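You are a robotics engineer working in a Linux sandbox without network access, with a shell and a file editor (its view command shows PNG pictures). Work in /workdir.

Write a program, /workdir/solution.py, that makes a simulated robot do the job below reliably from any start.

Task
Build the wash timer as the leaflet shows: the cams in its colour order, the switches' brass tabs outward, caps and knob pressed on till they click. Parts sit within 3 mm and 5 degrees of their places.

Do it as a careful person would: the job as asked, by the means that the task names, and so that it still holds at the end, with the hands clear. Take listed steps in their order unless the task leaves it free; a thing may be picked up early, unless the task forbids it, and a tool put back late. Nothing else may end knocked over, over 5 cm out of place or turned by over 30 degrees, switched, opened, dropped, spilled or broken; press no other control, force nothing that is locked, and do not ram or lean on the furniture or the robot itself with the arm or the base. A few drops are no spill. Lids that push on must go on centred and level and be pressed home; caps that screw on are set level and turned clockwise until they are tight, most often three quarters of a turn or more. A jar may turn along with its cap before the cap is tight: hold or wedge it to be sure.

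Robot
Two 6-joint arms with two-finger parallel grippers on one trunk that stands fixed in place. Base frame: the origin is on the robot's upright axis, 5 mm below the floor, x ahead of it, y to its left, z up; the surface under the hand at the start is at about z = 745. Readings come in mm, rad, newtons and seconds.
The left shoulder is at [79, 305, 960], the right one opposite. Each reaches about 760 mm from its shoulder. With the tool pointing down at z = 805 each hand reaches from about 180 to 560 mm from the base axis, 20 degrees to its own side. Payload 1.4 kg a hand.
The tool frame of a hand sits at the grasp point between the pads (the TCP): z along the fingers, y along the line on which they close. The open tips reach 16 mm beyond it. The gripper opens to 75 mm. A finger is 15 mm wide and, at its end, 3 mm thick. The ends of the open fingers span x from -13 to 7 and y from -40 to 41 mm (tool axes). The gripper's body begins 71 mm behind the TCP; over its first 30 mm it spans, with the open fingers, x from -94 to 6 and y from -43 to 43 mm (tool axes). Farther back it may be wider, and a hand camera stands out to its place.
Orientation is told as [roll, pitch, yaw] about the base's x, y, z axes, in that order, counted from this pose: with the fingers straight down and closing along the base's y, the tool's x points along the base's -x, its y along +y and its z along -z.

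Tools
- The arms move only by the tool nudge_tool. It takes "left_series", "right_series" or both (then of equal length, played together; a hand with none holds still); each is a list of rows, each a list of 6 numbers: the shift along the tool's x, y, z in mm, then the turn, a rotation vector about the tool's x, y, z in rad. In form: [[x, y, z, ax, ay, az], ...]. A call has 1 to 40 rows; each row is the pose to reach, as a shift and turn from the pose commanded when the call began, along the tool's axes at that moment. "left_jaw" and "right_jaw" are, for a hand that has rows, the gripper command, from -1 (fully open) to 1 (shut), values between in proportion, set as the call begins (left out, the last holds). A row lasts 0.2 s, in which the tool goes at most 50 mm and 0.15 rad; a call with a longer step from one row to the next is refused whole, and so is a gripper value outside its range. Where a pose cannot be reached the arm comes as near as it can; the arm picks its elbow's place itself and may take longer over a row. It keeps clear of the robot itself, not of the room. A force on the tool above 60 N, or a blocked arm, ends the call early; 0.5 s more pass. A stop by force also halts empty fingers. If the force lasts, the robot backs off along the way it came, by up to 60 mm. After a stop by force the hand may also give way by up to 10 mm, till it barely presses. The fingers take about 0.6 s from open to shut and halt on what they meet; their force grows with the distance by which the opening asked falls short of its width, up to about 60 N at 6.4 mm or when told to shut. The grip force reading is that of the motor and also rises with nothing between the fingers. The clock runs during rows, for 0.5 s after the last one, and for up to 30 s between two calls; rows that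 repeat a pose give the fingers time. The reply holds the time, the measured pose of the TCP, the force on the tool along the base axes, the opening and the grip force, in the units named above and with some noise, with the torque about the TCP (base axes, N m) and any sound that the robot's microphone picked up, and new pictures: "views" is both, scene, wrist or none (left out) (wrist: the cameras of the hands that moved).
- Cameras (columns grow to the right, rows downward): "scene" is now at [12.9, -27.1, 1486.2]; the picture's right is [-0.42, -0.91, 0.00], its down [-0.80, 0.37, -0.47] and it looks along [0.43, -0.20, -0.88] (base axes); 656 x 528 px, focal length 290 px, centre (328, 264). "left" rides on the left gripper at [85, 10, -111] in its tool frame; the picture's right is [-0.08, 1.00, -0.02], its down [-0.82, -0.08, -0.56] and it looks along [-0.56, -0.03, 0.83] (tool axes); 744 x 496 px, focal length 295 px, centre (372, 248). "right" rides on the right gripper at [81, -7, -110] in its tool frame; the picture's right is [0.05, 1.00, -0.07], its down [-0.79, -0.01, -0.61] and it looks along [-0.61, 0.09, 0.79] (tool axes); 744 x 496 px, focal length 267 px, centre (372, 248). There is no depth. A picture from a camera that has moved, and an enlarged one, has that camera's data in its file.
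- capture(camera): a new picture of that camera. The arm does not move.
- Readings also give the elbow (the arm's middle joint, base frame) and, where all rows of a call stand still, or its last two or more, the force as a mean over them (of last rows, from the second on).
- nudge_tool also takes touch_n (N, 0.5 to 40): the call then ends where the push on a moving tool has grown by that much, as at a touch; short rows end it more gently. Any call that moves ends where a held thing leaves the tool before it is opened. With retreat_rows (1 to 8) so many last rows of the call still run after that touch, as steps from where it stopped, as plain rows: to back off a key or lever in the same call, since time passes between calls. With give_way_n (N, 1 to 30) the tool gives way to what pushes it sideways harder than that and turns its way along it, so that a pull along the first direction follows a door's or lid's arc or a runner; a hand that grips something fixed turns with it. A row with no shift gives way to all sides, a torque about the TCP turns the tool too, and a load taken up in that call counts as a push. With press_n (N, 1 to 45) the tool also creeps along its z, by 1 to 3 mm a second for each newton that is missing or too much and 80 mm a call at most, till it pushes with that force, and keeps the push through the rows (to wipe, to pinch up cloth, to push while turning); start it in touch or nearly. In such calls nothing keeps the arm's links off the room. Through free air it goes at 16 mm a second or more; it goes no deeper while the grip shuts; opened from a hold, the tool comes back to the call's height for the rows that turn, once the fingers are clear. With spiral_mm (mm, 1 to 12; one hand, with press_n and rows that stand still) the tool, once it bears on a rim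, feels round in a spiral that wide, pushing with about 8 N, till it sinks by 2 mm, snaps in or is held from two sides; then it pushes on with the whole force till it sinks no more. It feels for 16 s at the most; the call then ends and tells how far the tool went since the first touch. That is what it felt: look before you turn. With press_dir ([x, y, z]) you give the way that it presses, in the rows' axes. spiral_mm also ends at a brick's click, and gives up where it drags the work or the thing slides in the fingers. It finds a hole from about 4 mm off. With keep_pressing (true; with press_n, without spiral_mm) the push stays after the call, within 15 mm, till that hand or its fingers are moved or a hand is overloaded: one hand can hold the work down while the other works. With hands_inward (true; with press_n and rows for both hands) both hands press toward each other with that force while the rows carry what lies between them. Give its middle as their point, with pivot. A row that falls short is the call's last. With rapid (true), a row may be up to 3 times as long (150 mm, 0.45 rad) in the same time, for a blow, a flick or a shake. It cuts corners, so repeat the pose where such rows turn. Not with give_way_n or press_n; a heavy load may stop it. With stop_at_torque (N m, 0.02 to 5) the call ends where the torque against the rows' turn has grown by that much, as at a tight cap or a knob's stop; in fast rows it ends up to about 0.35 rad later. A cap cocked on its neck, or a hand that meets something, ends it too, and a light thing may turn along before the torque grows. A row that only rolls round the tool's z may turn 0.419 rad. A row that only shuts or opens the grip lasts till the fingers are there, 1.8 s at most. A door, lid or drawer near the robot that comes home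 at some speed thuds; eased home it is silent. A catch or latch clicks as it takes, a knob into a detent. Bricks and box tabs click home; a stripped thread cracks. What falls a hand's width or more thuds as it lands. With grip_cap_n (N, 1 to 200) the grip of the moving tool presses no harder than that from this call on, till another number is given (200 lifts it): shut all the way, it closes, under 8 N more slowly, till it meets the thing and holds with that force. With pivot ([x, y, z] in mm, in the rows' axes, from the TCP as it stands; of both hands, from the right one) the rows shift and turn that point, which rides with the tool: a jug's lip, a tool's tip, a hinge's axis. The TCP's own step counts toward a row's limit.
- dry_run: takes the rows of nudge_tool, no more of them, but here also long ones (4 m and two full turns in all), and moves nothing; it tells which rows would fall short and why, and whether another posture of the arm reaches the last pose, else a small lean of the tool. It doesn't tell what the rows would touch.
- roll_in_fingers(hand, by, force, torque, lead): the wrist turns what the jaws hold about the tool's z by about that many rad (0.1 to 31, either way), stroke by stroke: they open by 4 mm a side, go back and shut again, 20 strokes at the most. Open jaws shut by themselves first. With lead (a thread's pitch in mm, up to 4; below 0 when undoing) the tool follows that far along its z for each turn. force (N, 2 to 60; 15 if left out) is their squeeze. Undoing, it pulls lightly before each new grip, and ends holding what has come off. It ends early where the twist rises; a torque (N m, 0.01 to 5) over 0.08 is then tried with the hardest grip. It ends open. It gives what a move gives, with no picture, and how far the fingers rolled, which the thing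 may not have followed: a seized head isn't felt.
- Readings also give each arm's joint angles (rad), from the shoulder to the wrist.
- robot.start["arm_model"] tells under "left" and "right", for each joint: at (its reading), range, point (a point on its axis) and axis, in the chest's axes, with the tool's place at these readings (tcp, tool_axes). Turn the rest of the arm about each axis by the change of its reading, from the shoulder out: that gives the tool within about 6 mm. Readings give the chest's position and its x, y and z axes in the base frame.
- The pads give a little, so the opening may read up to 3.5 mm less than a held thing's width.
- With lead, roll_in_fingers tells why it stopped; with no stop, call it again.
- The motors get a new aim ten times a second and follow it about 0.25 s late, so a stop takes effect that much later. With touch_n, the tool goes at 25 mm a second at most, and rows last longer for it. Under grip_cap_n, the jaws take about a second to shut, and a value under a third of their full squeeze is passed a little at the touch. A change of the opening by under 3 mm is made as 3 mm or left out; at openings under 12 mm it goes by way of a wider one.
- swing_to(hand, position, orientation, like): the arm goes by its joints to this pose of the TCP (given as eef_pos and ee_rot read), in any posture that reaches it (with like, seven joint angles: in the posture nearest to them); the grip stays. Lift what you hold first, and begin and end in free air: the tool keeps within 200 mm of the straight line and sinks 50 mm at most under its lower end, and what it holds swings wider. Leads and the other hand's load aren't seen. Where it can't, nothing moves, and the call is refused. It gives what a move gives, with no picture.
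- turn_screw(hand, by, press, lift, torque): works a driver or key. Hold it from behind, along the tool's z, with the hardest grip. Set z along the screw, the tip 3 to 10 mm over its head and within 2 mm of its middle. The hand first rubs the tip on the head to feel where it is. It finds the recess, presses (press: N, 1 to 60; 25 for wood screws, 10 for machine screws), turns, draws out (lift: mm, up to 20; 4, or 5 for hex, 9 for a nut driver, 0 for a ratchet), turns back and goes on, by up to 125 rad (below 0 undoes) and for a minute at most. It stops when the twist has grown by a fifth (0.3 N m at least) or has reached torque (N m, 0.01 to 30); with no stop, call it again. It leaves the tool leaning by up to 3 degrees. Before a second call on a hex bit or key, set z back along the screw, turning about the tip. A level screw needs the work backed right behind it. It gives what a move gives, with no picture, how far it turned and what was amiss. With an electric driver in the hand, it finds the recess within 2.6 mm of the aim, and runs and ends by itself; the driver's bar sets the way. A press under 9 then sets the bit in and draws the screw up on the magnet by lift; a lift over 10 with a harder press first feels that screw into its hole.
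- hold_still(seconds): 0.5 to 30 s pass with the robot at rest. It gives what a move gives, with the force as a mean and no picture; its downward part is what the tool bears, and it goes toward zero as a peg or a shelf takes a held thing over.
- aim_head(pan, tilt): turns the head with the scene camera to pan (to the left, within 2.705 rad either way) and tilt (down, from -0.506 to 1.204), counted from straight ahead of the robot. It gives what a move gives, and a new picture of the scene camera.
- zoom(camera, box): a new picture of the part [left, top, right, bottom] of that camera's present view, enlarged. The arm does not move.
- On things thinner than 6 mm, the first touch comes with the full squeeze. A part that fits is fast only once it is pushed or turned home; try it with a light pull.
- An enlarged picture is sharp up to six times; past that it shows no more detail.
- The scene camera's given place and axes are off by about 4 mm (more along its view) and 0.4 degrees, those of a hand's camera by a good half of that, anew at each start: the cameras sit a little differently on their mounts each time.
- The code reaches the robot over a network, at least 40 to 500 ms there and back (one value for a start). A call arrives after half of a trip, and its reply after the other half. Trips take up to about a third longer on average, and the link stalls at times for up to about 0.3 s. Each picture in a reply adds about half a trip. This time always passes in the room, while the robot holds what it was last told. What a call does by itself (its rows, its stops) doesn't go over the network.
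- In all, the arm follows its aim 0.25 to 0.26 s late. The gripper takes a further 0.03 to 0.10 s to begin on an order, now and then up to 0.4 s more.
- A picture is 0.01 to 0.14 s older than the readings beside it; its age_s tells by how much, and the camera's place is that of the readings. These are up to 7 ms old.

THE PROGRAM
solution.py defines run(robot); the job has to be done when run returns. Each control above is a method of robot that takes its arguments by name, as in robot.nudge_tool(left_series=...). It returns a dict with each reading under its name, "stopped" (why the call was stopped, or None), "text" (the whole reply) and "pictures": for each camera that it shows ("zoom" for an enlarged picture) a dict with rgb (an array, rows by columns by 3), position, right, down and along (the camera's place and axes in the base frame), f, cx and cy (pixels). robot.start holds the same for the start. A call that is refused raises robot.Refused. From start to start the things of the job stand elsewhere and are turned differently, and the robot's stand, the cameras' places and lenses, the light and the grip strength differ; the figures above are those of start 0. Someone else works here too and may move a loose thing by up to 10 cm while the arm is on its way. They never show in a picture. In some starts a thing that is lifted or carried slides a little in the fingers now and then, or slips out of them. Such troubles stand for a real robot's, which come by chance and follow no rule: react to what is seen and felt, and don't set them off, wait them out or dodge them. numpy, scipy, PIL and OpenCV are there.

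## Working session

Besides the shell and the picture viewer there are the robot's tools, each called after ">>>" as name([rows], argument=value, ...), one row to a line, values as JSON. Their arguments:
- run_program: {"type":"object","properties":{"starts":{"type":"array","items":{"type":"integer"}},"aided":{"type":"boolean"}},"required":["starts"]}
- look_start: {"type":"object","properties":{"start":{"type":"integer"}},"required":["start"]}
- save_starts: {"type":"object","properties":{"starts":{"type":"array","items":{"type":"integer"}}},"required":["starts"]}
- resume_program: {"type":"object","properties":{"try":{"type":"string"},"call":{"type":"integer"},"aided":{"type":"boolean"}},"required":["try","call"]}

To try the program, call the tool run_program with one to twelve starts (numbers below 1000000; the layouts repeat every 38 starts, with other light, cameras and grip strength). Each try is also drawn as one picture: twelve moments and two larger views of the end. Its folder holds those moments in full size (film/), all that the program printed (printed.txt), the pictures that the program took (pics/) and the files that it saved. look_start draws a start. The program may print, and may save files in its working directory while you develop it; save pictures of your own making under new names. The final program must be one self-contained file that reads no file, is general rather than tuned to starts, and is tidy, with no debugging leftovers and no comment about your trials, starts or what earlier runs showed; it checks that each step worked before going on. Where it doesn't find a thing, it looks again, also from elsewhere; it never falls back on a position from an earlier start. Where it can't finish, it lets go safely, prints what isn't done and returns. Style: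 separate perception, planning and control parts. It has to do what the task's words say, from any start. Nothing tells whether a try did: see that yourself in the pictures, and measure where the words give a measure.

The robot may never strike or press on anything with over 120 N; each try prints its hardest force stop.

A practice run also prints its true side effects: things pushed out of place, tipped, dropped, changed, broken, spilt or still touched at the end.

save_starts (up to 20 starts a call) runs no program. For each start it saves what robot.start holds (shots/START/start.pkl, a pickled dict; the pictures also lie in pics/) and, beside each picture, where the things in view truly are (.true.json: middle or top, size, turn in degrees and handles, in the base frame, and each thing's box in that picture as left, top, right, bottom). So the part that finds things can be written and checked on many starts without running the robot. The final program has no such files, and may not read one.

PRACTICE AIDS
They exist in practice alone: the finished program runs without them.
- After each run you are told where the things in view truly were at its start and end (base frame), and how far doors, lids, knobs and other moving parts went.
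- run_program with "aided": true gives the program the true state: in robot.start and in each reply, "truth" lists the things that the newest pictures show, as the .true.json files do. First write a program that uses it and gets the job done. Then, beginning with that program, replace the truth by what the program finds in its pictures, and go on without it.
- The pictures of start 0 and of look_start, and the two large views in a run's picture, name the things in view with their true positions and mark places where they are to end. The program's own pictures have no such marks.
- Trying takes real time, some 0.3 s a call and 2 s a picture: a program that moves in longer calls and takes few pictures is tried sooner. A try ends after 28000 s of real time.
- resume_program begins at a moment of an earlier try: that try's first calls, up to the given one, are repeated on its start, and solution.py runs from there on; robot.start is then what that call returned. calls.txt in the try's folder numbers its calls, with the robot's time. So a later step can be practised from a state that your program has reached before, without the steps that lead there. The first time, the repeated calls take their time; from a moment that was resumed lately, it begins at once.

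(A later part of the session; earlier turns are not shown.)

```bash
cd /workdir && cat src/3*.py src/40*.py
```

```text
# ==================================================================================================
# PERCEPTION: fitting shapes to the edges in a picture
# ==================================================================================================

def camera_pose(picture):
    left, _, right = np.linalg.svd(np.stack([picture[k] for k in ("right", "down", "along")], 1))
    return make_pose(left @ right, picture["position"])


def edge_field(image):
    """Per pixel the doubled direction of the gradient, of length 1 at a clear edge."""
    gx, gy = cv2.Sobel(image, -1, 1, 0, scale=1 / 8), cv2.Sobel(image, -1, 0, 1, scale=1 / 8)
    xx, yy, xy = (cv2.transform(a * b, np.ones((1, 3))) for a, b in ((gx, gx), (gy, gy), (gx, gy)))
    grain = 12 + 4 * min(float(np.median((xx + yy)[::5, ::5])), 15)
    return np.dstack([xx - yy, 2 * xy]) / (xx + yy + grain)[..., None]


def doubled(directions):
    """What edge_field holds on edges that run in these directions."""
    x, y = directions[..., 0], directions[..., 1]
    return np.stack([y * y - x * x, -2 * x * y], -1)


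class Camera:
    def __init__(self, pose, focal, centre, size):
        self.pose, self.focal = pose, float(focal)
        self.centre, self.size = np.asarray(centre, float), np.asarray(size)

    @property
    def eye(self):
        return self.pose[:3, 3]

    def depth(self, points):
        return (points - self.eye) @ self.pose[:3, 2]

    def project(self, points):
        local = (np.asarray(points, float) - self.eye) @ self.pose[:3, :3]
        return self.centre - 0.5 + self.focal * local[..., :2] / np.maximum(local[..., 2:], 1)

    def inside(self, pixels, border=3):
        return ((pixels >= border) & (pixels <= self.size - 1 - border)).all(-1)

    def box_round(self, points, most=6.0):
        """The part of the picture to enlarge so that it shows these points."""
        pixels = np.clip(self.project(points), 0, self.size)
        low, high = pixels.min(0), pixels.max(0)
        half = self.size / 2 * np.clip(((high - low) / self.size).max(), 1 / most, 1)
        middle = np.clip((low + high) / 2, half, self.size - half)
        return np.r_[middle - half, middle + half]


class View(Camera):
    """A picture with its camera, and the convex solids that hide things in it."""

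    def __init__(self, picture, pose=None, blockers=()):
        rgb = np.asarray(picture["rgb"])
        super().__init__(camera_pose(picture) if pose is None else pose, picture["f"],
                         (picture["cx"], picture["cy"]), rgb.shape[1::-1])
        self.image = cv2.GaussianBlur(rgb.astype(np.float32), (0, 0), 0.7)
        self.blockers = list(blockers)
        self._fields = {}

    def field(self, blur):
        if blur not in self._fields:
            self._fields[blur] = (cv2.GaussianBlur(self.field(0), (0, 0), blur) if blur
                                  else edge_field(self.image))
        return self._fields[blur]

    def sample(self, pixels, image=None):
        grid = pixels.reshape(-1, pixels.shape[-2], 2).astype(np.float32)
        values = cv2.remap(self.image if image is None else image, grid, None, cv2.INTER_LINEAR,
                           borderMode=cv2.BORDER_REPLICATE)
        return values.reshape(*pixels.shape[:-1], -1)

    def sees(self, points):
        seen = self.inside(self.project(points)) & (self.depth(points) > 75)
        for planes in self.blockers:
            seen &= ~hidden_by(planes, points, self.eye)
        return seen

    def colour(self, points):
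        return np.median(self.sample(self.project(points)), 0)

    def edges(self, shape, pose):
        """The edges of a shape that show in this view, in the shape's own frame."""
        points, directions, weights = visible_edges(shape, apply(invert(pose), self.eye))
        seen = self.sees(apply(pose, points))
        return points[seen], directions[seen], weights[seen]

    def trace(self, pose, points, directions):
        """Where edges lie in the picture and which way they run there."""
        pixels = self.project(apply(pose, points))
        return pixels, unit(self.project(apply(pose, points + 0.1 * directions)) - pixels)

    def support(self, pixels, tangents, blur=1.0):
        """How well the picture agrees with edges at these pixels, from -1 to 1."""
        return (self.sample(pixels, self.field(blur)) * doubled(tangents)).sum(-1)

    def edges_near(self, pixels, tangents, normals, reach):
        """Offset and quality of the three best edges within reach of each pixel."""
        step, gap = (0.5, 2) if reach < 8 else (1.0, 1)
        offsets = np.arange(-reach - 1, reach + 1.01, step)
        across = pixels[:, None] + normals[:, None] * offsets[:, None]
        profile = sum(self.sample(across + tangents[:, None] * k) for k in (-1, 0, 1)) / 3
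        slope = length(profile[:, gap:] - profile[:, :-gap])
        offsets = ((offsets[gap:] + offsets[:-gap]) / 2)[1:-1]
        before, here, after = slope[:, :-2], slope[:, 1:-1], slope[:, 2:]
        peaks = np.where((here >= before) & (here > after), here, 0)
        offsets = offsets + step / 2 * (before - after) / np.minimum(before - 2 * here + after, -1e-6)
        best = np.argsort(-peaks, axis=1)[:, :3]
        offsets, peaks = (np.take_along_axis(values, best, 1) for values in (offsets, peaks))
        offsets = offsets.clip(-reach - 1, reach + 1)
        agreement = self.support(pixels[:, None] + normals[:, None] * offsets[..., None],
                                 tangents[:, None])
        quality = peaks / (peaks + 10) * np.sqrt(peaks / (peaks[:, :1] + 1e-6))
        return offsets, quality * np.clip(agreement * 4 - 0.3, 0, 1)


@dataclass
class Match:
    """A pose that was fitted, and the share of the shape's edges that were found there."""

    pose: np.ndarray
    score: float


def fit(view, shape, guess, freedom, reaches=(8, 5, 3, 2, 2), axes=np.eye(3), expected=None):
    """Draws a shape onto the edges near it.

    freedom tells how far it may shift along and turn about the given axes, from the pose in which
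    it is expected, or else from the guess.
    """
    expected = guess if expected is None else expected
    frame = np.kron(np.eye(2), axes)
    prior = frame @ np.diag(1 / np.square(freedom)) @ frame.T
    pose = guess
    for reach in reaches:
        points, directions, weights = view.edges(shape, pose)
        if len(points) < 10:
            return Match(guess, 0.0)
        pixels, tangents = view.trace(pose, points, directions)
        normals = tangents[:, ::-1] * [1, -1]
        offsets, quality = view.edges_near(pixels, tangents, normals, reach)
        for scale in reach / np.array([2, 3, 4]):
            placed = apply(pose, points)
            misses = offsets - ((view.project(placed) - pixels) * normals).sum(1)[:, None]
            trust = quality / (1 + (misses / scale) ** 2) ** 2
            best = np.arange(len(points)), trust.argmax(1)
            misses, trust = misses[best], trust[best] * weights / (2 * scale) ** 2
            local = (placed - view.eye) @ view.pose[:3, :3]
            pull = np.c_[normals, -(normals * local[:, :2]).sum(1) / local[:, 2]]
            pull = pull * view.focal / local[:, 2:] @ view.pose[:3, :3].T
            jacobian = np.c_[pull, np.cross(placed - pose[:3, 3], pull)]
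            stiffness = jacobian.T @ (jacobian * trust[:, None]) + prior
            step = np.linalg.solve(
                stiffness, jacobian.T @ (trust * misses) - prior @ difference(pose, expected))
            pose = make_pose(from_rotvec(step[3:]) @ pose[:3, :3], pose[:3, 3] + step[:3])
    tolerance = max(1.0, 0.3 * view.focal / view.depth(pose[:3, 3]))
    found = (np.abs(misses) < tolerance) & (trust > 0)
    return Match(pose, found @ weights / weights.sum())


def slide(view, shape, guess, reach, turns=(0.0,), keep=1, blur=2.0):
    """The likeliest poses of a shape within reach (mm) of a guess, across the line of sight."""
    scale = view.depth(guess[:3, 3]) / view.focal
    count = min(int(reach / scale / blur), 40)
    steps = np.arange(-count, count + 1) * blur
    shifts = np.stack(np.meshgrid(steps, steps), -1).reshape(-1, 2)
    results = []
    for turn in turns:
        pose = guess @ level_pose(0, 0, 0, turn)
        points, directions, _ = view.edges(shape, pose)
        if len(points) >= 10:
            every = 1 + len(points) // 300
            pixels, tangents = view.trace(pose, points[::every], directions[::every])
            scores = view.support(pixels + shifts[:, None], tangents, blur).mean(1)
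            shift = view.pose[:3, :2] @ shifts[scores.argmax()] * scale
            results.append(Match(shifted(pose, shift), scores.max()))
    return [match.pose for match in ranked(results)[:keep]] or [guess]


def ranked(matches):
    return sorted(matches, key=lambda match: -match.score)


class Plan:
    """A view redrawn as if seen squarely onto a plane, to search it for flat outlines."""

    def __init__(self, view, plane, size, step, blur=1.0):
        """The plane is a pose: the plan runs from its origin along its x and y."""
        self.plane, self.step = plane, step
        grid = np.stack(np.meshgrid(*(np.arange(0, extent, step) for extent in size)), -1)
        pixels = view.project(apply(plane, at_height(grid, 0)))
        self.image = view.sample(pixels)
        self.shown = view.inside(pixels)
        edges = cv2.GaussianBlur(edge_field(self.image) * self.shown[..., None], (0, 0), blur)
        self.padded = [fft.next_fast_len(extent + int(30 / step)) for extent in self.shown.shape]
        self.spectrum = fft.fft2(edges[..., 0] + 1j * edges[..., 1], self.padded)

    def scores(self, points, directions, yaw):
        """How well an outline, turned by yaw, agrees with the plan at each place."""
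        rotation = rot_z(yaw)[:2, :2]
        columns, rows = np.rint(points @ rotation.T / self.step).astype(int).T
        stencil = np.zeros(self.padded, np.complex64)
        np.add.at(stencil, (rows % self.padded[0], columns % self.padded[1]),
                  doubled(directions @ rotation.T) @ [1, 1j] / len(points))
        scores = fft.ifft2(self.spectrum * np.conj(fft.fft2(stencil))).real
        return scores[:self.shown.shape[0], :self.shown.shape[1]]

    def search(self, points, directions, yaws, count, apart):
        """The best few places of an outline, at least apart (mm) from each other."""
        best, best_yaw = np.full(self.shown.shape, -1.0), np.zeros(self.shown.shape)
        for yaw in yaws:
            scores = self.scores(points, directions, yaw)
            best_yaw[scores > best] = yaw
            best = np.maximum(best, scores)
        matches = []
        for _ in range(count):
            _, score, _, (column, row) = cv2.minMaxLoc(best)
            spot = level_pose(column * self.step, row * self.step, 0, best_yaw[row, column])
            matches.append(Match(self.plane @ spot, score))
            cv2.circle(best, (column, row), int(apart / self.step), -1, -1)
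        return matches


# ==================================================================================================
# PERCEPTION: finding the things on the table
# ==================================================================================================

TABLE_GUESS = 742.0
WORK_AREA = np.array([[110.0, -820.0], [830.0, 820.0]])
HUES = {"red": 2, "orange": 26, "yellow": 52, "green": 140, "blue": 222}
LYING = np.array([4, 4, 2, 0.01, 0.01, 0.1])      # freedom of a thing that lies on the table


@dataclass(eq=False)
class Part:
    kind: Kind
    pose: np.ndarray
    score: float = 0.0

    @property
    def place(self):
        return self.pose[:3, 3]


def plan_of(view, area, z, step, blur=1.0):
    return Plan(view, level_pose(*area[0], z), area[1] - area[0], step, blur)


def turns_of(period, step):
    return np.arange(0, period - step / 2, step) if period else [0.0]


def find_gearbox(view, table, shape, guesses=()):
    plan = plan_of(view, WORK_AREA, table + DECK, 2.0)
    spots = plan.search(*face_edges(GEARBOX.shape, DECK), turns_of(np.pi * 2, 4 * DEG), 8, 40)
    guesses = [*guesses, *(spot.pose @ level_pose(0, 0, -DECK, turn)
                           for spot in spots for turn in (0, np.pi))]
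    freedom = [15, 15, 15, 0.005, 0.005, 0.1]
    best = ranked(fit(view, shape, guess, freedom, (8, 6, 4, 3, 2, 2)) for guess in guesses)[0]
    return track(view, shape, best.pose, 20, freedom)


def colour_mismatch(rgb, colour):
    """From 0 to 1: how unlike a white-balanced sample is to a named colour."""
    hue, saturation, _ = cv2.cvtColor(np.float32([[rgb]]), cv2.COLOR_RGB2HSV)[0, 0]
    vivid = np.clip((saturation - 0.12) / 0.15, 0, 1)
    if colour not in HUES:
        return vivid
    return min(1, abs(wrap(hue - HUES[colour], 360)) / 60 + (1 - vivid) / 2)


def ring(pose, radius, z):
    return apply(pose, at_height(circle(radius), z))


def best_turn(view, kind, pose):
    """The turn about its middle at which a disc agrees best with the view."""
    points, directions = (at_height(values, z) for values, z in
                          zip(face_edges(kind.shape, kind.height), (kind.height, 0)))
    weights = np.where(length(points[:, :2]) < 19, 3.0, 1.0)
    blur = max(1.0, round(0.25 * view.focal / view.depth(pose[:3, 3])))
    poses = [pose @ level_pose(0, 0, 0, turn) for turn in turns_of(kind.period, 2 * DEG)]
    pixels, tangents = np.stack([view.trace(each, points, directions) for each in poses], 1)
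    return poses[np.argmax(view.support(pixels, tangents, blur) @ weights)]


def search_pattern(kind):
    """The outline by which a kind is searched, and the turns in which it is tried."""
    if kind is SWITCH:
        return *face_edges(kind.shape, PLATE), turns_of(np.pi, 6 * DEG)
    if kind is BRIDGE:
        return *face_edges(kind.shape, PLATE), turns_of(np.pi, 2 * DEG)
    radii = {RATCHET: (23.8, 5.4), DIAL: (28, 25.8, 18.2, 5.4), SPACER: (8, 4.45), CAP: (8,),
             KNOB: (14.2, 11)}.get(kind, (23, 5.4))
    shape = [Prism(circle(radius), 0, spacing=radius / 8) for radius in radii]
    return *face_edges(shape, 0), [0.0]


def narrowing(view, pose, start):
    """Reaches in pixels for a fit whose guess may be off by start (mm)."""
    reach = max(4.0, start * view.focal / view.depth(pose[:3, 3]))
    return [*np.geomspace(reach, 2, 2 + int(np.log2(reach / 2) * 1.3)), 2]


def flat_contrast(view, pose):
    """How sharp an edge the view shows where a disc at this pose has the flat of its hole."""
    grid = np.stack(np.meshgrid(np.linspace(-3.6, 3.6, 19), np.arange(-4.2, -2.55, 0.1)), -1)
    rows = view.sample(view.project(apply(pose, at_height(grid, PLATE))))
    return np.sqrt(length(rows[3:] - rows[:-3])).mean(1).max()


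def settle(view, kind, pose, freedom):
    """Fits a part whose middle is known to a millimetre or two, in whatever turn."""
    def fitted(guess):
        return fit(view, kind.shape, guess, freedom, narrowing(view, pose, 2))

    if kind is SWITCH:
        return ranked(fitted(pose @ level_pose(0, 0, 0, turn)) for turn in (0, np.pi))[0]
    if kind.period <= np.pi:
        return fitted(pose)
    match = fitted(best_turn(view, kind, fitted(best_turn(view, kind, pose)).pose))
    if kind is RATCHET:
        match.pose = max((match.pose @ level_pose(0, 0, 0, tooth * 12 * DEG) for tooth in range(30)),
                         key=lambda each: flat_contrast(view, each))
    return match


def track(view, shape, guess, reach, freedom, axes=np.eye(3), turns=(0.0,), depths=(0.0,)):
    """Fits a thing within reach of a guess; from several starts, as like edges are easily mistaken."""
    sight = unit(guess[:3, 3] - view.eye)
    blur = round(max(2, max(0.5, reach / 30) * view.focal / view.depth(guess[:3, 3])))
    starts = [guess] + [pose for depth in depths for pose in
                        slide(view, shape, shifted(guess, depth * sight), reach, turns, 3, blur)]
    best = ranked(fit(view, shape, start, freedom, narrowing(view, start, error), axes)
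                  for start in starts for error in (1.5, 5))[0]
    for _ in range(2):
        again, slid = (fit(view, shape, start, freedom, (6, 4, 3, 2, 2, 2), axes, guess)
                       for start in (best.pose, *slide(view, shape, best.pose, 4)))
        best = max((best, again, slid), key=lambda match: match.score + 0.02 * (match is again))
    return best


def colour_penalty(view, part, white):
    """What to take off a match's score because its colour is wrong."""
    kind = part.kind
    if kind in (CAP, KNOB):
        radius = kind.shape[0].outline.max()
        body, ground = (view.colour(ring(part.pose, r, kind.height - 4)) / white
                        for r in (radius - 1.5, radius + 6))
        return 0.3 * colour_mismatch(body + 0.2, "white") + 0.3 * (body.sum() > 0.9 * ground.sum())
    face = view.colour(ring(part.pose, 12 if kind is not SWITCH else 7, PLATE)) / white
    for colour, cam in CAMS.items():
        if kind is cam:
            return 0.4 * colour_mismatch(face, colour)
    if kind is RATCHET:
        return 0.3 * max(0, colour_mismatch(face, "yellow") - 0.3)
    return 0.0


def footprint(kind, pose):
    """The convex outline of a thing as seen from above."""
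    corners = np.vstack([at_height(prism.outline, z) for prism in kind.shape
                         for z in (prism.z0, prism.z1)])
    return outline_of(apply(pose, corners))


def distance_to(outline, points):
    """Distance of points from a convex outline, below zero inside; a little short at corners."""
    sides = unit(np.roll(outline, -1, 0) - outline)
    normals = sides[:, ::-1] * [1, -1]
    normals *= np.sign(((outline - outline.mean(0)) * normals).sum(1))[:, None]
    return (np.asarray(points)[..., :2] @ normals.T - (outline * normals).sum(1)).max(-1)


def find_parts(view, wanted, area, table, white, taken, step=1.0, least=0.55):
    """Loose parts in an area. wanted gives the number of each kind; taken, outlines to pass over."""
    plans, spots, found = {}, {}, []
    for kind, count in wanted.items():
        if kind.height not in plans:
            plans[kind.height] = plan_of(view, area, table + 2 + kind.height, step, 1 / step)
        family = "cams" if kind in CAMS.values() else kind
        if family not in spots:
            tries = 12 if family in ("cams", RATCHET) else 40 if kind is CAP else 2 * count + 6
            spots[family] = plans[kind.height].search(*search_pattern(kind), tries, 12)
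        for spot in spots[family]:
            if all(distance_to(outline, spot.pose[:3, 3]) > 0 for outline in taken):
                match = settle(view, kind, raised(spot.pose, -kind.height), LYING)
                part = Part(kind, match.pose)
                part.score = match.score - colour_penalty(view, part, white)
                found.append(part)
    parts = []
    for part in ranked(found):
        room = sum(other.kind is part.kind for other in parts) < wanted[part.kind]
        if part.score > least and room and all(
                distance_to(footprint(other.kind, other.pose), part.place) > 3 for other in parts):
            parts.append(part)
    return parts


def find_near(view, part, reach):
    """A lying part within reach of where it is thought to be."""
    kind, matches = part.kind, [Match(part.pose, 0.0)]
    half = length(footprint(kind, np.eye(4))).max() + reach + 3
    area = part.place[:2] + np.array([[-half], [half]])
    plan = plan_of(view, area, part.place[2] + kind.height, 0.7, 1.3)
    turns = yaw_of(part.pose) + (np.arange(-20, 21, 2) * DEG if kind.period else np.zeros(1))
    for spot in plan.search(*face_edges(kind.shape, kind.height), turns, 4, 4):
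        if length(spot.pose[:2, 3] - part.place[:2]) < reach:
            matches.append(settle(view, kind, raised(spot.pose, -kind.height),
                                  [5, 5, 5, 0.01, 0.01, 0.1]))
    return ranked(matches)[0].pose


def find_trays(view, table, facing):
    """Poses of the trays, which lie about square to the table and have a bright rim."""
    def brightness(pose):
        lines = at_height([TRAY.points * scale for scale in (0.98, 1, 1.02)], 0)
        inner, rim, outer = view.sample(view.project(apply(pose, lines))) @ [2, 0, -1]
        return np.tanh((rim - np.maximum(inner, outer)) / 20).sum()

    plan = plan_of(view, WORK_AREA, table + TRAY_RIM, 2.0, 1.5)
    spots = plan.search(TRAY.points, TRAY.directions, facing + np.arange(-44, 45) * DEG, 2, 200)
    shifts = [level_pose(x, y, 0) for x in range(-16, 17) for y in range(-16, 17)]
    return [raised(max((spot.pose @ shift for shift in shifts), key=brightness), -TRAY_RIM)
            for spot in spots if spot.score > 0.45]


def find_leaflet(view, table):
    """The pose of the leaflet, which leans on the table and faces the robot."""
    points, directions = (at_height(values[::4], 0) for values in face_edges(LEAFLET, 0))
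    feet = np.stack(np.meshgrid(np.arange(420, 1000, 7), np.arange(-700, 700, 6)), -1)
    feet = at_height(feet.reshape(-1, 2), table + 4)
    guesses = []
    for facing in np.arange(-60, 61, 3) * DEG:
        rotation = rot_z(facing - np.pi / 2) @ rot_x(LEAFLET_LEAN)
        spots = feet[np.abs(np.arctan2(feet[:, 1], feet[:, 0]) - facing) < 30 * DEG]
        pixels = view.project(spots[:, None] + points @ rotation.T)
        _, tangents = view.trace(make_pose(rotation, spots.mean(0)), points, directions)
        scores = (view.support(pixels, tangents, 3.0) * view.inside(pixels)).mean(1)
        guesses.append(Match(make_pose(rotation, spots[scores.argmax()]), scores.max()))
    return ranked(fit(view, LEAFLET, guess.pose, [20, 20, 10, 0.05, 0.05, 0.1], (10, 8, 5, 3, 2))
                  for guess in ranked(guesses)[:4])[0]


def name_colours(samples):
    """Gives each of six white-balanced samples one of the cams' colours."""
    costs = np.array([[colour_mismatch(rgb, colour) ** 2 for colour in CAMS] for rgb in samples])
    rows, columns = linear_sum_assignment(costs)
    return [list(CAMS)[k] for k in columns] if costs[rows, columns].max() < 0.5 else None


def read_leaflet(view, leaflet):
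    """The cams' colours from the bottom up, as steps 3 to 8 call for them."""
    samples = []
    for step in range(3, 9):
        left, bottom, right, top = leaflet_panel(step)
        icon = circle(4, right - 11, top - 8.7) * [1, 0.6] + [0, 0.4 * (top - 8.7)]
        cam, paper = (view.colour(apply(leaflet, at_height(outline, 0)))
                      for outline in (icon, circle(3, left + 10, bottom + 8)))
        samples.append(cam / paper)
    return name_colours(samples)
```

```bash
cd /workdir && cat src/45*.py src/47*.py src/60*.py
```

```text
# ==================================================================================================
# PERCEPTION: where the hands truly are
# ==================================================================================================

class ArmModel:
    """An arm with the errors of its joints' zeros, its sag, its place and its camera's mount."""

    SPREADS = np.r_[[0.05] * 6, 0, 0.0015, 0.005, 0.007, 0.007, 0, [10] * 3, [3] * 3, [0.005] * 3]
    SCATTER = np.array([0.5, 0.5, 0.6, 0.0025, 0.0025, 0.002])

    def __init__(self, ideal, mount, errors=0.0):
        self.ideal, self.given_mount = ideal, mount
        self.zeros, self.sag, self.shift, mount_shift, mount_turn = np.split(
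            errors * self.SPREADS, [6, 12, 15, 18])
        self.mount = make_pose(from_rotvec(mount_turn) @ mount[:3, :3], mount[:3, 3] + mount_shift)

    def tool(self, joints):
        bent = joints + self.zeros + self.sag * self.ideal.weight_torques(joints)
        return shifted(self.ideal.forward(bent), self.shift)

    def jacobian(self, joints, point):
        return self.ideal.jacobian(joints + self.zeros, point)

    def joints(self, tool):
        """Joint angles within their stops that bring the tool to a pose, or near to it."""
        joints = self.ideal.clipped(self.ideal.inverse(shifted(tool, -self.shift))) - self.zeros
        return self.ideal.clipped(joints - self.sag * self.ideal.weight_torques(joints))

    def margin(self, tool):
        """As an angle: how far a pose is from a joint's stop, a straight elbow or the shoulder."""
        joints = self.ideal.inverse(shifted(tool, -self.shift))
        out = length((apply(tool, [[0, 0, 0], [95, 0, -117]]) - self.ideal.shoulder)[:, :2])
        return min(self.ideal.margin(joints), self.ideal.margin(joints - self.zeros),
                   joints[2] - self.ideal.LEAST_ELBOW, (out.min() - 110) / 300)
    def fitted_to(self, sightings):
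        """The model that explains pairs of joint angles and camera poses, and each pair's miss."""
        def misses(errors):
            model = ArmModel(self.ideal, self.given_mount, errors)
            return np.r_[np.ravel([difference(model.tool(joints), camera @ invert(model.mount))
                                   / self.SCATTER for joints, camera in sightings]), errors]

        best = least_squares(misses, np.zeros(len(self.SPREADS)))
        best = least_squares(misses, best.x, loss="cauchy", f_scale=2.5)
        left = np.abs(best.fun[:6 * len(sightings)]).reshape(-1, 6).max(1)
        return ArmModel(self.ideal, self.given_mount, best.x), left


# ==================================================================================================
# PERCEPTION: looking with the head and with the hands
# ==================================================================================================

def surroundings(kind, pose, margin):
    """Corners of a box round a thing."""
    outline = footprint(kind, np.eye(4))
    box = rectangle(*(outline.min(0) - margin), *(outline.max(0) + margin))
    top = max(prism.z1 for prism in kind.shape)
    return apply(pose, np.vstack([at_height(box, 0), at_height(box, top)]))


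class HeadEye:
    """What the head camera tells."""

    ZOOM = 4

    def __init__(self, link):
        self.link = link

    def view(self):
        """One sharp view of the table, pieced together from enlarged pictures."""
        wide = self.link.picture("scene")
        rgb = np.asarray(wide["rgb"], np.float32)
        height, width = (extent // self.ZOOM for extent in rgb.shape[:2])
        top = height // 6

        def tile(x, y):
            picture = self.link.picture("scene", (x, y, x + width, y + height))
            sharp = cv2.resize(np.float32(picture["rgb"]), (self.ZOOM * width, self.ZOOM * height))
            small = cv2.resize(sharp, (width, height), interpolation=cv2.INTER_AREA)
            gain = np.median((rgb[y:y + height, x:x + width] + 1) / (small + 1), (0, 1))
            return np.clip(sharp * gain, 0, 255).astype(np.uint8)

        mosaic = np.vstack([np.hstack([tile(column * width, top + row * height)
                                       for column in range(self.ZOOM)]) for row in range(3)])
        return View(dict(wide, rgb=mosaic, f=wide["f"] * self.ZOOM, cx=wide["cx"] * self.ZOOM,
                         cy=(wide["cy"] - top) * self.ZOOM))

    def turn(self, pan):
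        """Turns the head by this much from where it looked at the start."""
        start = self.link.robot.start["head pan, tilt"]
        if abs(self.link.reading["head pan, tilt"][0] - start[0] - pan) > 0.05:
            self.link.act("aim_head", pan=start[0] + pan, tilt=start[1])

    def gearbox_unmoved(self, world):
        wide = View(self.link.picture("scene"))
        box = wide.box_round(surroundings(GEARBOX, world.gearbox, 10), self.ZOOM)
        match = fit(View(self.link.picture("scene", box)), assembly_shape(world.fitted),
                    world.gearbox, LYING)
        NOTE("unmoved", True, score=match.score, d=difference(match.pose, world.gearbox))  # DEV
        return match.score > 0.5 and length(difference(match.pose, world.gearbox)[:2]) < 2


class HandEye:
    """What the camera of one hand tells."""

    def __init__(self, arm):
        self.arm = arm

    def view(self, points, blockers=(), zoom=5.0):
        arm, camera = self.arm, self.arm.camera
        picture = arm.link.picture(arm.side, camera.box_round(points, zoom))
        hand = [hull_planes(piece) for piece in apply(arm.tool, hand_solids(arm.opening))]
        return View(picture, camera.pose, [*hand, *blockers])

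    def own_place(self, gearbox):
        """The camera's pose, told from how the gearbox looks from here."""
        view = self.view(surroundings(GEARBOX, gearbox, 45))
        match = track(view, GEARBOX.shape, gearbox, 60, [30, 30, 30, 0.1, 0.1, 0.1],
                      turns=(-0.08, 0, 0.08))
        SHOW("own", view, GEARBOX.shape, match)  # DEV
        return Match(gearbox @ invert(match.pose) @ view.pose, match.score)

    def gearbox(self, guess, seats, held, reach):
        """The gearbox within reach of a guess, with these seats filled and that part in the hand."""
        blockers = solids_of(held.kind.shape, self.arm.tool @ held.pose) if held else []
        view, shape = self.view(surroundings(GEARBOX, guess, reach), blockers), assembly_shape(seats)
        match = track(view, shape, guess, reach, [5, 5, 5, 0.005, 0.005, 0.05])
        SHOW("gearbox", view, shape, match, guess=guess, seats=len(seats))  # DEV
        if match.score < 0.55:
            raise Trouble("the gearbox is not where it was")
        return match.pose

    def lying(self, part, reach):
        """The pose of a part on the table."""
        view = self.view(surroundings(part.kind, part.pose, reach + 3))
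        guess = find_near(view, part, reach) if reach > 10 else part.pose
        match = track(view, part.kind.shape, guess, 8, [5, 5, 5, 0.01, 0.01, 0.05], depths=(-8, 0, 8))
        SHOW("lying", view, part.kind.shape, match, guess=part.pose, kind=part.kind.name)  # DEV
        if match.score < 0.5:
            raise Trouble(f"the {part.kind.name} is not where it was")
        return match.pose

    def seated(self, gearbox, seats, seat, turn):
        """How the part on a seat sits, in the gearbox's frame; seats are those filled before."""
        poses = [gearbox @ level_pose(seat.x, 0, z, turn) for z in np.arange(seat.z, seat.entry + 4, 3)]
        shape = [prism for prism in assembly_shape(seats) if prism.z1 > seat.z + 1]
        for guesses in (poses[:1], poses):
            corners = np.vstack([surroundings(seat.kind, pose, 8) for pose in guesses])
            view = self.view(corners, solids_of(shape, gearbox))
            match = ranked(fit(view, seat.kind.shape, pose, [0.7, 0.7, 3, 0.02, 0.02, 0.1],
                               narrowing(view, pose, error)) for pose in guesses for error in (1, 3))[0]
            if match.score > 0.7:
                break
        SHOW("seated", view, seat.kind.shape, match, guess=poses[0], kind=seat.kind.name)  # DEV
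        return Match(invert(gearbox) @ match.pose, match.score)

    def is_free(self, held, spot):
        """Whether nothing lies where the held part is to be set down."""
        outline = footprint(held.kind, spot)
        grid = np.stack(np.meshgrid(*map(np.arange, outline.min(0) - 4, outline.max(0) + 4)), -1)
        points = at_height(grid[distance_to(outline, grid) < 2], spot[2, 3] + 4)
        view = self.view(points, solids_of(held.kind.shape, self.arm.tool @ held.pose), 2)
        seen = np.all([view.sees(points + shift) for shift in at_height(circle(9)[::8], 0)], 0)
        edges = length(view.sample(view.project(points), view.field(0))) > 0.8
        SHOW("free", view, held.kind.shape, Match(spot, (edges & seen).sum()), kind=held.kind.name, seen=seen.mean())  # DEV
        return (edges & seen).sum() < 9999

    def held(self, kind, guess):
        """The pose of a part between the fingers, in the tool frame."""
        tool = self.arm.tool
        view = self.view(surroundings(kind, tool @ guess, 6))
        match = track(view, kind.shape, tool @ guess, 6, [3, 2, 3, 0.02, 0.1, 0.06], tool[:3, :3])
        SHOW("held", view, kind.shape, match, guess=tool @ guess, kind=kind.name, tool=tool, opening=self.arm.opening)  # DEV
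        if match.score < 0.3:
            raise Trouble(f"the {kind.name} does not sit in the fingers as it should")
        return invert(tool) @ match.pose


# ==================================================================================================
# CONTROL: moving the arms
# ==================================================================================================

class Link:
    """The robot, its latest readings and what it has heard."""

    def __init__(self, robot):
        self.robot, self.reading, self.clicks = robot, robot.start, 0

    def act(self, name, **arguments):
        try:
            self.reading = getattr(self.robot, name)(**arguments)
        except self.robot.Refused as refusal:
            raise Trouble(f"{name} was refused: {refusal}") from refusal
        self.clicks += any(word in str(self.reading.get("heard")) for word in ("snap", "click"))
        return self.reading

    def picture(self, camera, box=None):
        if box is None:
            return self.robot.capture(camera=camera)["pictures"][camera]
        return self.robot.zoom(camera=camera, box=[float(edge) for edge in box])["pictures"]["zoom"]


class Arm:
    """One arm, commanded joint by joint so that the friction of each can be made up for."""

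    STIFFNESS = np.array([80, 80, 80, 10, 10, 10]) * 1000.0           # N mm per rad
    SLACK = np.array([0.22, 0.08, 0.05, 0.12, 0.13, 0.1]) * DEG       # between motor and link
    # How far the command has to lead a joint that turns down (first row) or up (second row):
    # without load, and for each N m that weight puts on it.
    LEADS = np.array([[-0.55, -0.3, -0.3, -0.8, -0.75, -0.75],
                      [0.55, 0.35, 0.25, 0.8, 0.75, 0.75]]) * DEG
    LEADS_BY_LOAD = np.array([[0, -0.18, -0.18, -0.3, -1.5, 0], [0, 0.11, 0.11, -0.3, -1.5, 0]]) * DEG
    LAGS = np.array([0, 0, 0, 0.4, 0.4, 0.4])                         # in rows
    FINEST = 0.04 * DEG
    ROWS = 40

    def __init__(self, link, side):
        self.link, self.side, self.ideal = link, side, Kinematics(side)
        picture = link.robot.start["pictures"].get(side) or link.picture(side)
        self.lens = picture["f"], (picture["cx"], picture["cy"]), np.shape(picture["rgb"])[1::-1]
        self.model = ArmModel(self.ideal, invert(self.read_pose) @ camera_pose(picture))
        self.command, self.command_known = self.motors, False
        self.learnt_leads = np.zeros((2, 6))

    def read(self, name):
        return self.link.reading[f"{self.side}_{name}"]

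    @property
    def read_pose(self):
        rotation = Rotation.from_euler("xyz", self.read("ee_rot")).as_matrix()
        return make_pose(rotation @ rot_y(np.pi), self.read("eef_pos"))

    @property
    def motors(self):
        return np.delete(self.read("joint angles"), 2)

    @property
    def joints(self):
        strain = np.clip((self.command - self.motors) / (0.25 * DEG), -1, 1)
        return self.motors - self.SLACK * strain

    @property
    def tool(self):
        return self.model.tool(self.joints)

    @property
    def camera(self):
        return Camera(self.tool @ self.model.mount, *self.lens)

    @property
    def opening(self):
        return self.read("gripper_width")

    def play(self, commands, opening=None):
        """Sends joint commands as rows of tool poses."""
        rows = [self.command]
        for command in commands:
            step = difference(self.ideal.forward(command), self.ideal.forward(rows[-1]))
            count = 1 + int(max(length(step[:3]) / 45, length(step[3:]) / 0.137))
            rows += list(np.linspace(rows[-1], command, count + 1)[1:])
        for first in range(1, len(rows), self.ROWS):
            batch = rows[first:first + self.ROWS]
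            back = invert(self.ideal.forward(self.command))
            steps = [back @ self.ideal.forward(joints) for joints in batch]
            order = {f"{self.side}_series": [difference(step, np.eye(4)).tolist() for step in steps]}
            if opening is not None:
                order[f"{self.side}_jaw"] = float(np.clip(1 - 2 * opening / FULL_OPENING, -1, 1))
            reply = self.link.act("nudge_tool", **order)
            self.command = batch[-1]
            amiss = reply["stopped"] or "".join(reply[key] for key in reply if "out of reach" in key)
            if amiss:
                self.command, self.command_known = self.motors, False
                raise Trouble(f"the {self.side} arm stopped short: {amiss}")

    def lead(self, joints, ways):
        """How far the commands lie ahead of joints that turn down (-1), rest (0) or turn up (1)."""
        down, up = (self.LEADS + self.LEADS_BY_LOAD * self.ideal.weight_torques(joints)
                    + self.learnt_leads)
        return (up + down) / 2 + ways * (up - down) / 2

    def strain(self, joints, force):
        """How far the commands have to lie off the joints for the fingertips to exert a force."""
        return force @ self.model.jacobian(joints, TIP)[:3] / self.STIFFNESS

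    def follow(self, path, opening=None, free=True, force=(0, 0, 0)):
        """Leads the joints along a path. In free air, it learns their friction on the way."""
        here, ways = self.joints, np.zeros(6)
        commands = [here + self.lead(here, ways) + self.strain(here, force)]
        for joints, ahead in zip(path, [*path[1:], path[-1]]):
            turning = np.abs(joints - here) > self.FINEST
            ways = np.where(turning, np.sign(joints - here), ways)
            here = np.where(turning, joints, here)
            commands.append(here + self.lead(here, ways) + self.strain(here, force)
                            + self.LAGS * (ahead - joints))
        before = self.joints  # DEV
        self.play(commands + commands[-1:], opening)
        NOTE("follow", side=self.side, before=before, goal=here, after=self.joints, ways=ways, lead=self.lead(here, ways), free=free, rows=len(path))  # DEV
        if free and np.abs(here - self.joints).max() > 4 * DEG:
            raise Trouble(f"something holds the {self.side} arm up")
        if free:
            short = np.stack([ways < 0, ways > 0]) * (here - self.joints)
            self.learnt_leads = np.clip(self.learnt_leads + 0.3 * short, -0.7 * DEG, 0.7 * DEG)

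    def paced(self, poses, speed):
        """Joint angles, one set a row, along closely spaced poses at a top speed in mm/s."""
        steps = np.array([difference(*pair) for pair in zip(poses[1:], poses)])
        way = np.r_[0, np.cumsum(np.maximum(length(steps[:, :3]), 330 * length(steps[:, 3:])))]
        strides = np.ones(1) * min(5, 0.2 * speed)
        while strides.sum() < way[-1]:
            from_end = np.minimum(np.arange(len(strides) + 1), np.arange(len(strides) + 1)[::-1])
            strides = np.minimum(5 + 12 * from_end, 0.2 * speed)
        joints = np.array([self.model.joints(pose) for pose in poses])
        marks = np.cumsum(strides) / strides.sum() * way[-1]
        return list(np.stack([np.interp(marks, way, angles) for angles in joints.T], 1))

    def line(self, start, end, speed):
        way = difference(end, start)
        return self.paced([shifted(turned(start, way[3:] * share, start[:3, 3]), way[:3] * share)
                           for share in np.linspace(0, 1, 16)], speed)

    def move(self, *tools, speed=60, free=True):
        """Goes straight to each of some poses."""
        self.follow([joints for start, end in zip((self.tool, *tools), tools)
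                     for joints in self.line(start, end, speed)], free=free)

    def settle(self, tool, tolerance):
        """Goes on correcting until the tool is within tolerance of a pose."""
        for _ in range(4):
            miss = difference(tool, self.tool)
            if max(length(miss[:3]), 80 * length(miss[3:])) < tolerance:
                return
            self.move(tool)

    def travel(self, tool, height, opening=None):
        """Goes straight up to a height, across, and straight down to a pose."""
        def lifted(pose):
            return raised(pose, max(0.0, height - pose[2, 3]))

        if self.tool[2, 3] < height - 10:
            self.move(lifted(self.tool), speed=150, free=self.command_known)
        if not self.command_known:
            self.fix_command()
        start, end = (self.model.joints(lifted(pose)) for pose in (self.tool, tool))
        across = [lifted(self.model.tool(joints)) for joints in np.linspace(start, end, 30)]
        self.follow(self.paced([self.tool, *across], 220) + self.line(lifted(tool), tool, 130), opening)

    def fix_command(self):
        """Rows count from the last command, which is not told; a swing on the spot sets it."""
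        joints = self.ideal.clipped(self.joints, 5 * DEG)
        pose = self.ideal.forward(joints)
        angles = Rotation.from_matrix(pose[:3, :3] @ rot_y(np.pi)).as_euler("xyz")
        self.link.act("swing_to", hand=self.side, position=pose[:3, 3].tolist(),
                      orientation=angles.tolist(), like=np.insert(joints, 2, 0).tolist())
        self.command, self.command_known = joints, True

    def grip(self, opening):
        """Works the fingers while the joints rest."""
        self.play([self.joints + self.lead(self.joints, 0)] * 3, opening)

    def push(self, joints, force):
        """Strains with the fingertips against what holds the joints at these angles."""
        strain = self.strain(joints, force)
        command = joints + strain + self.lead(joints, np.clip(strain / DEG, -1, 1))
        count = 2 + int(np.abs(command - self.command).max() / DEG)
        self.play([*np.linspace(self.command, command, count), command])

    def park(self, height, bearing):
        """Moves aside, out of the head camera's view."""
        bearing = -self.ideal.sign * bearing
        spot = self.ideal.shoulder + [*polar(260, bearing), 10]
        self.travel(tool_pose(spot, bearing, 0), height)
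```

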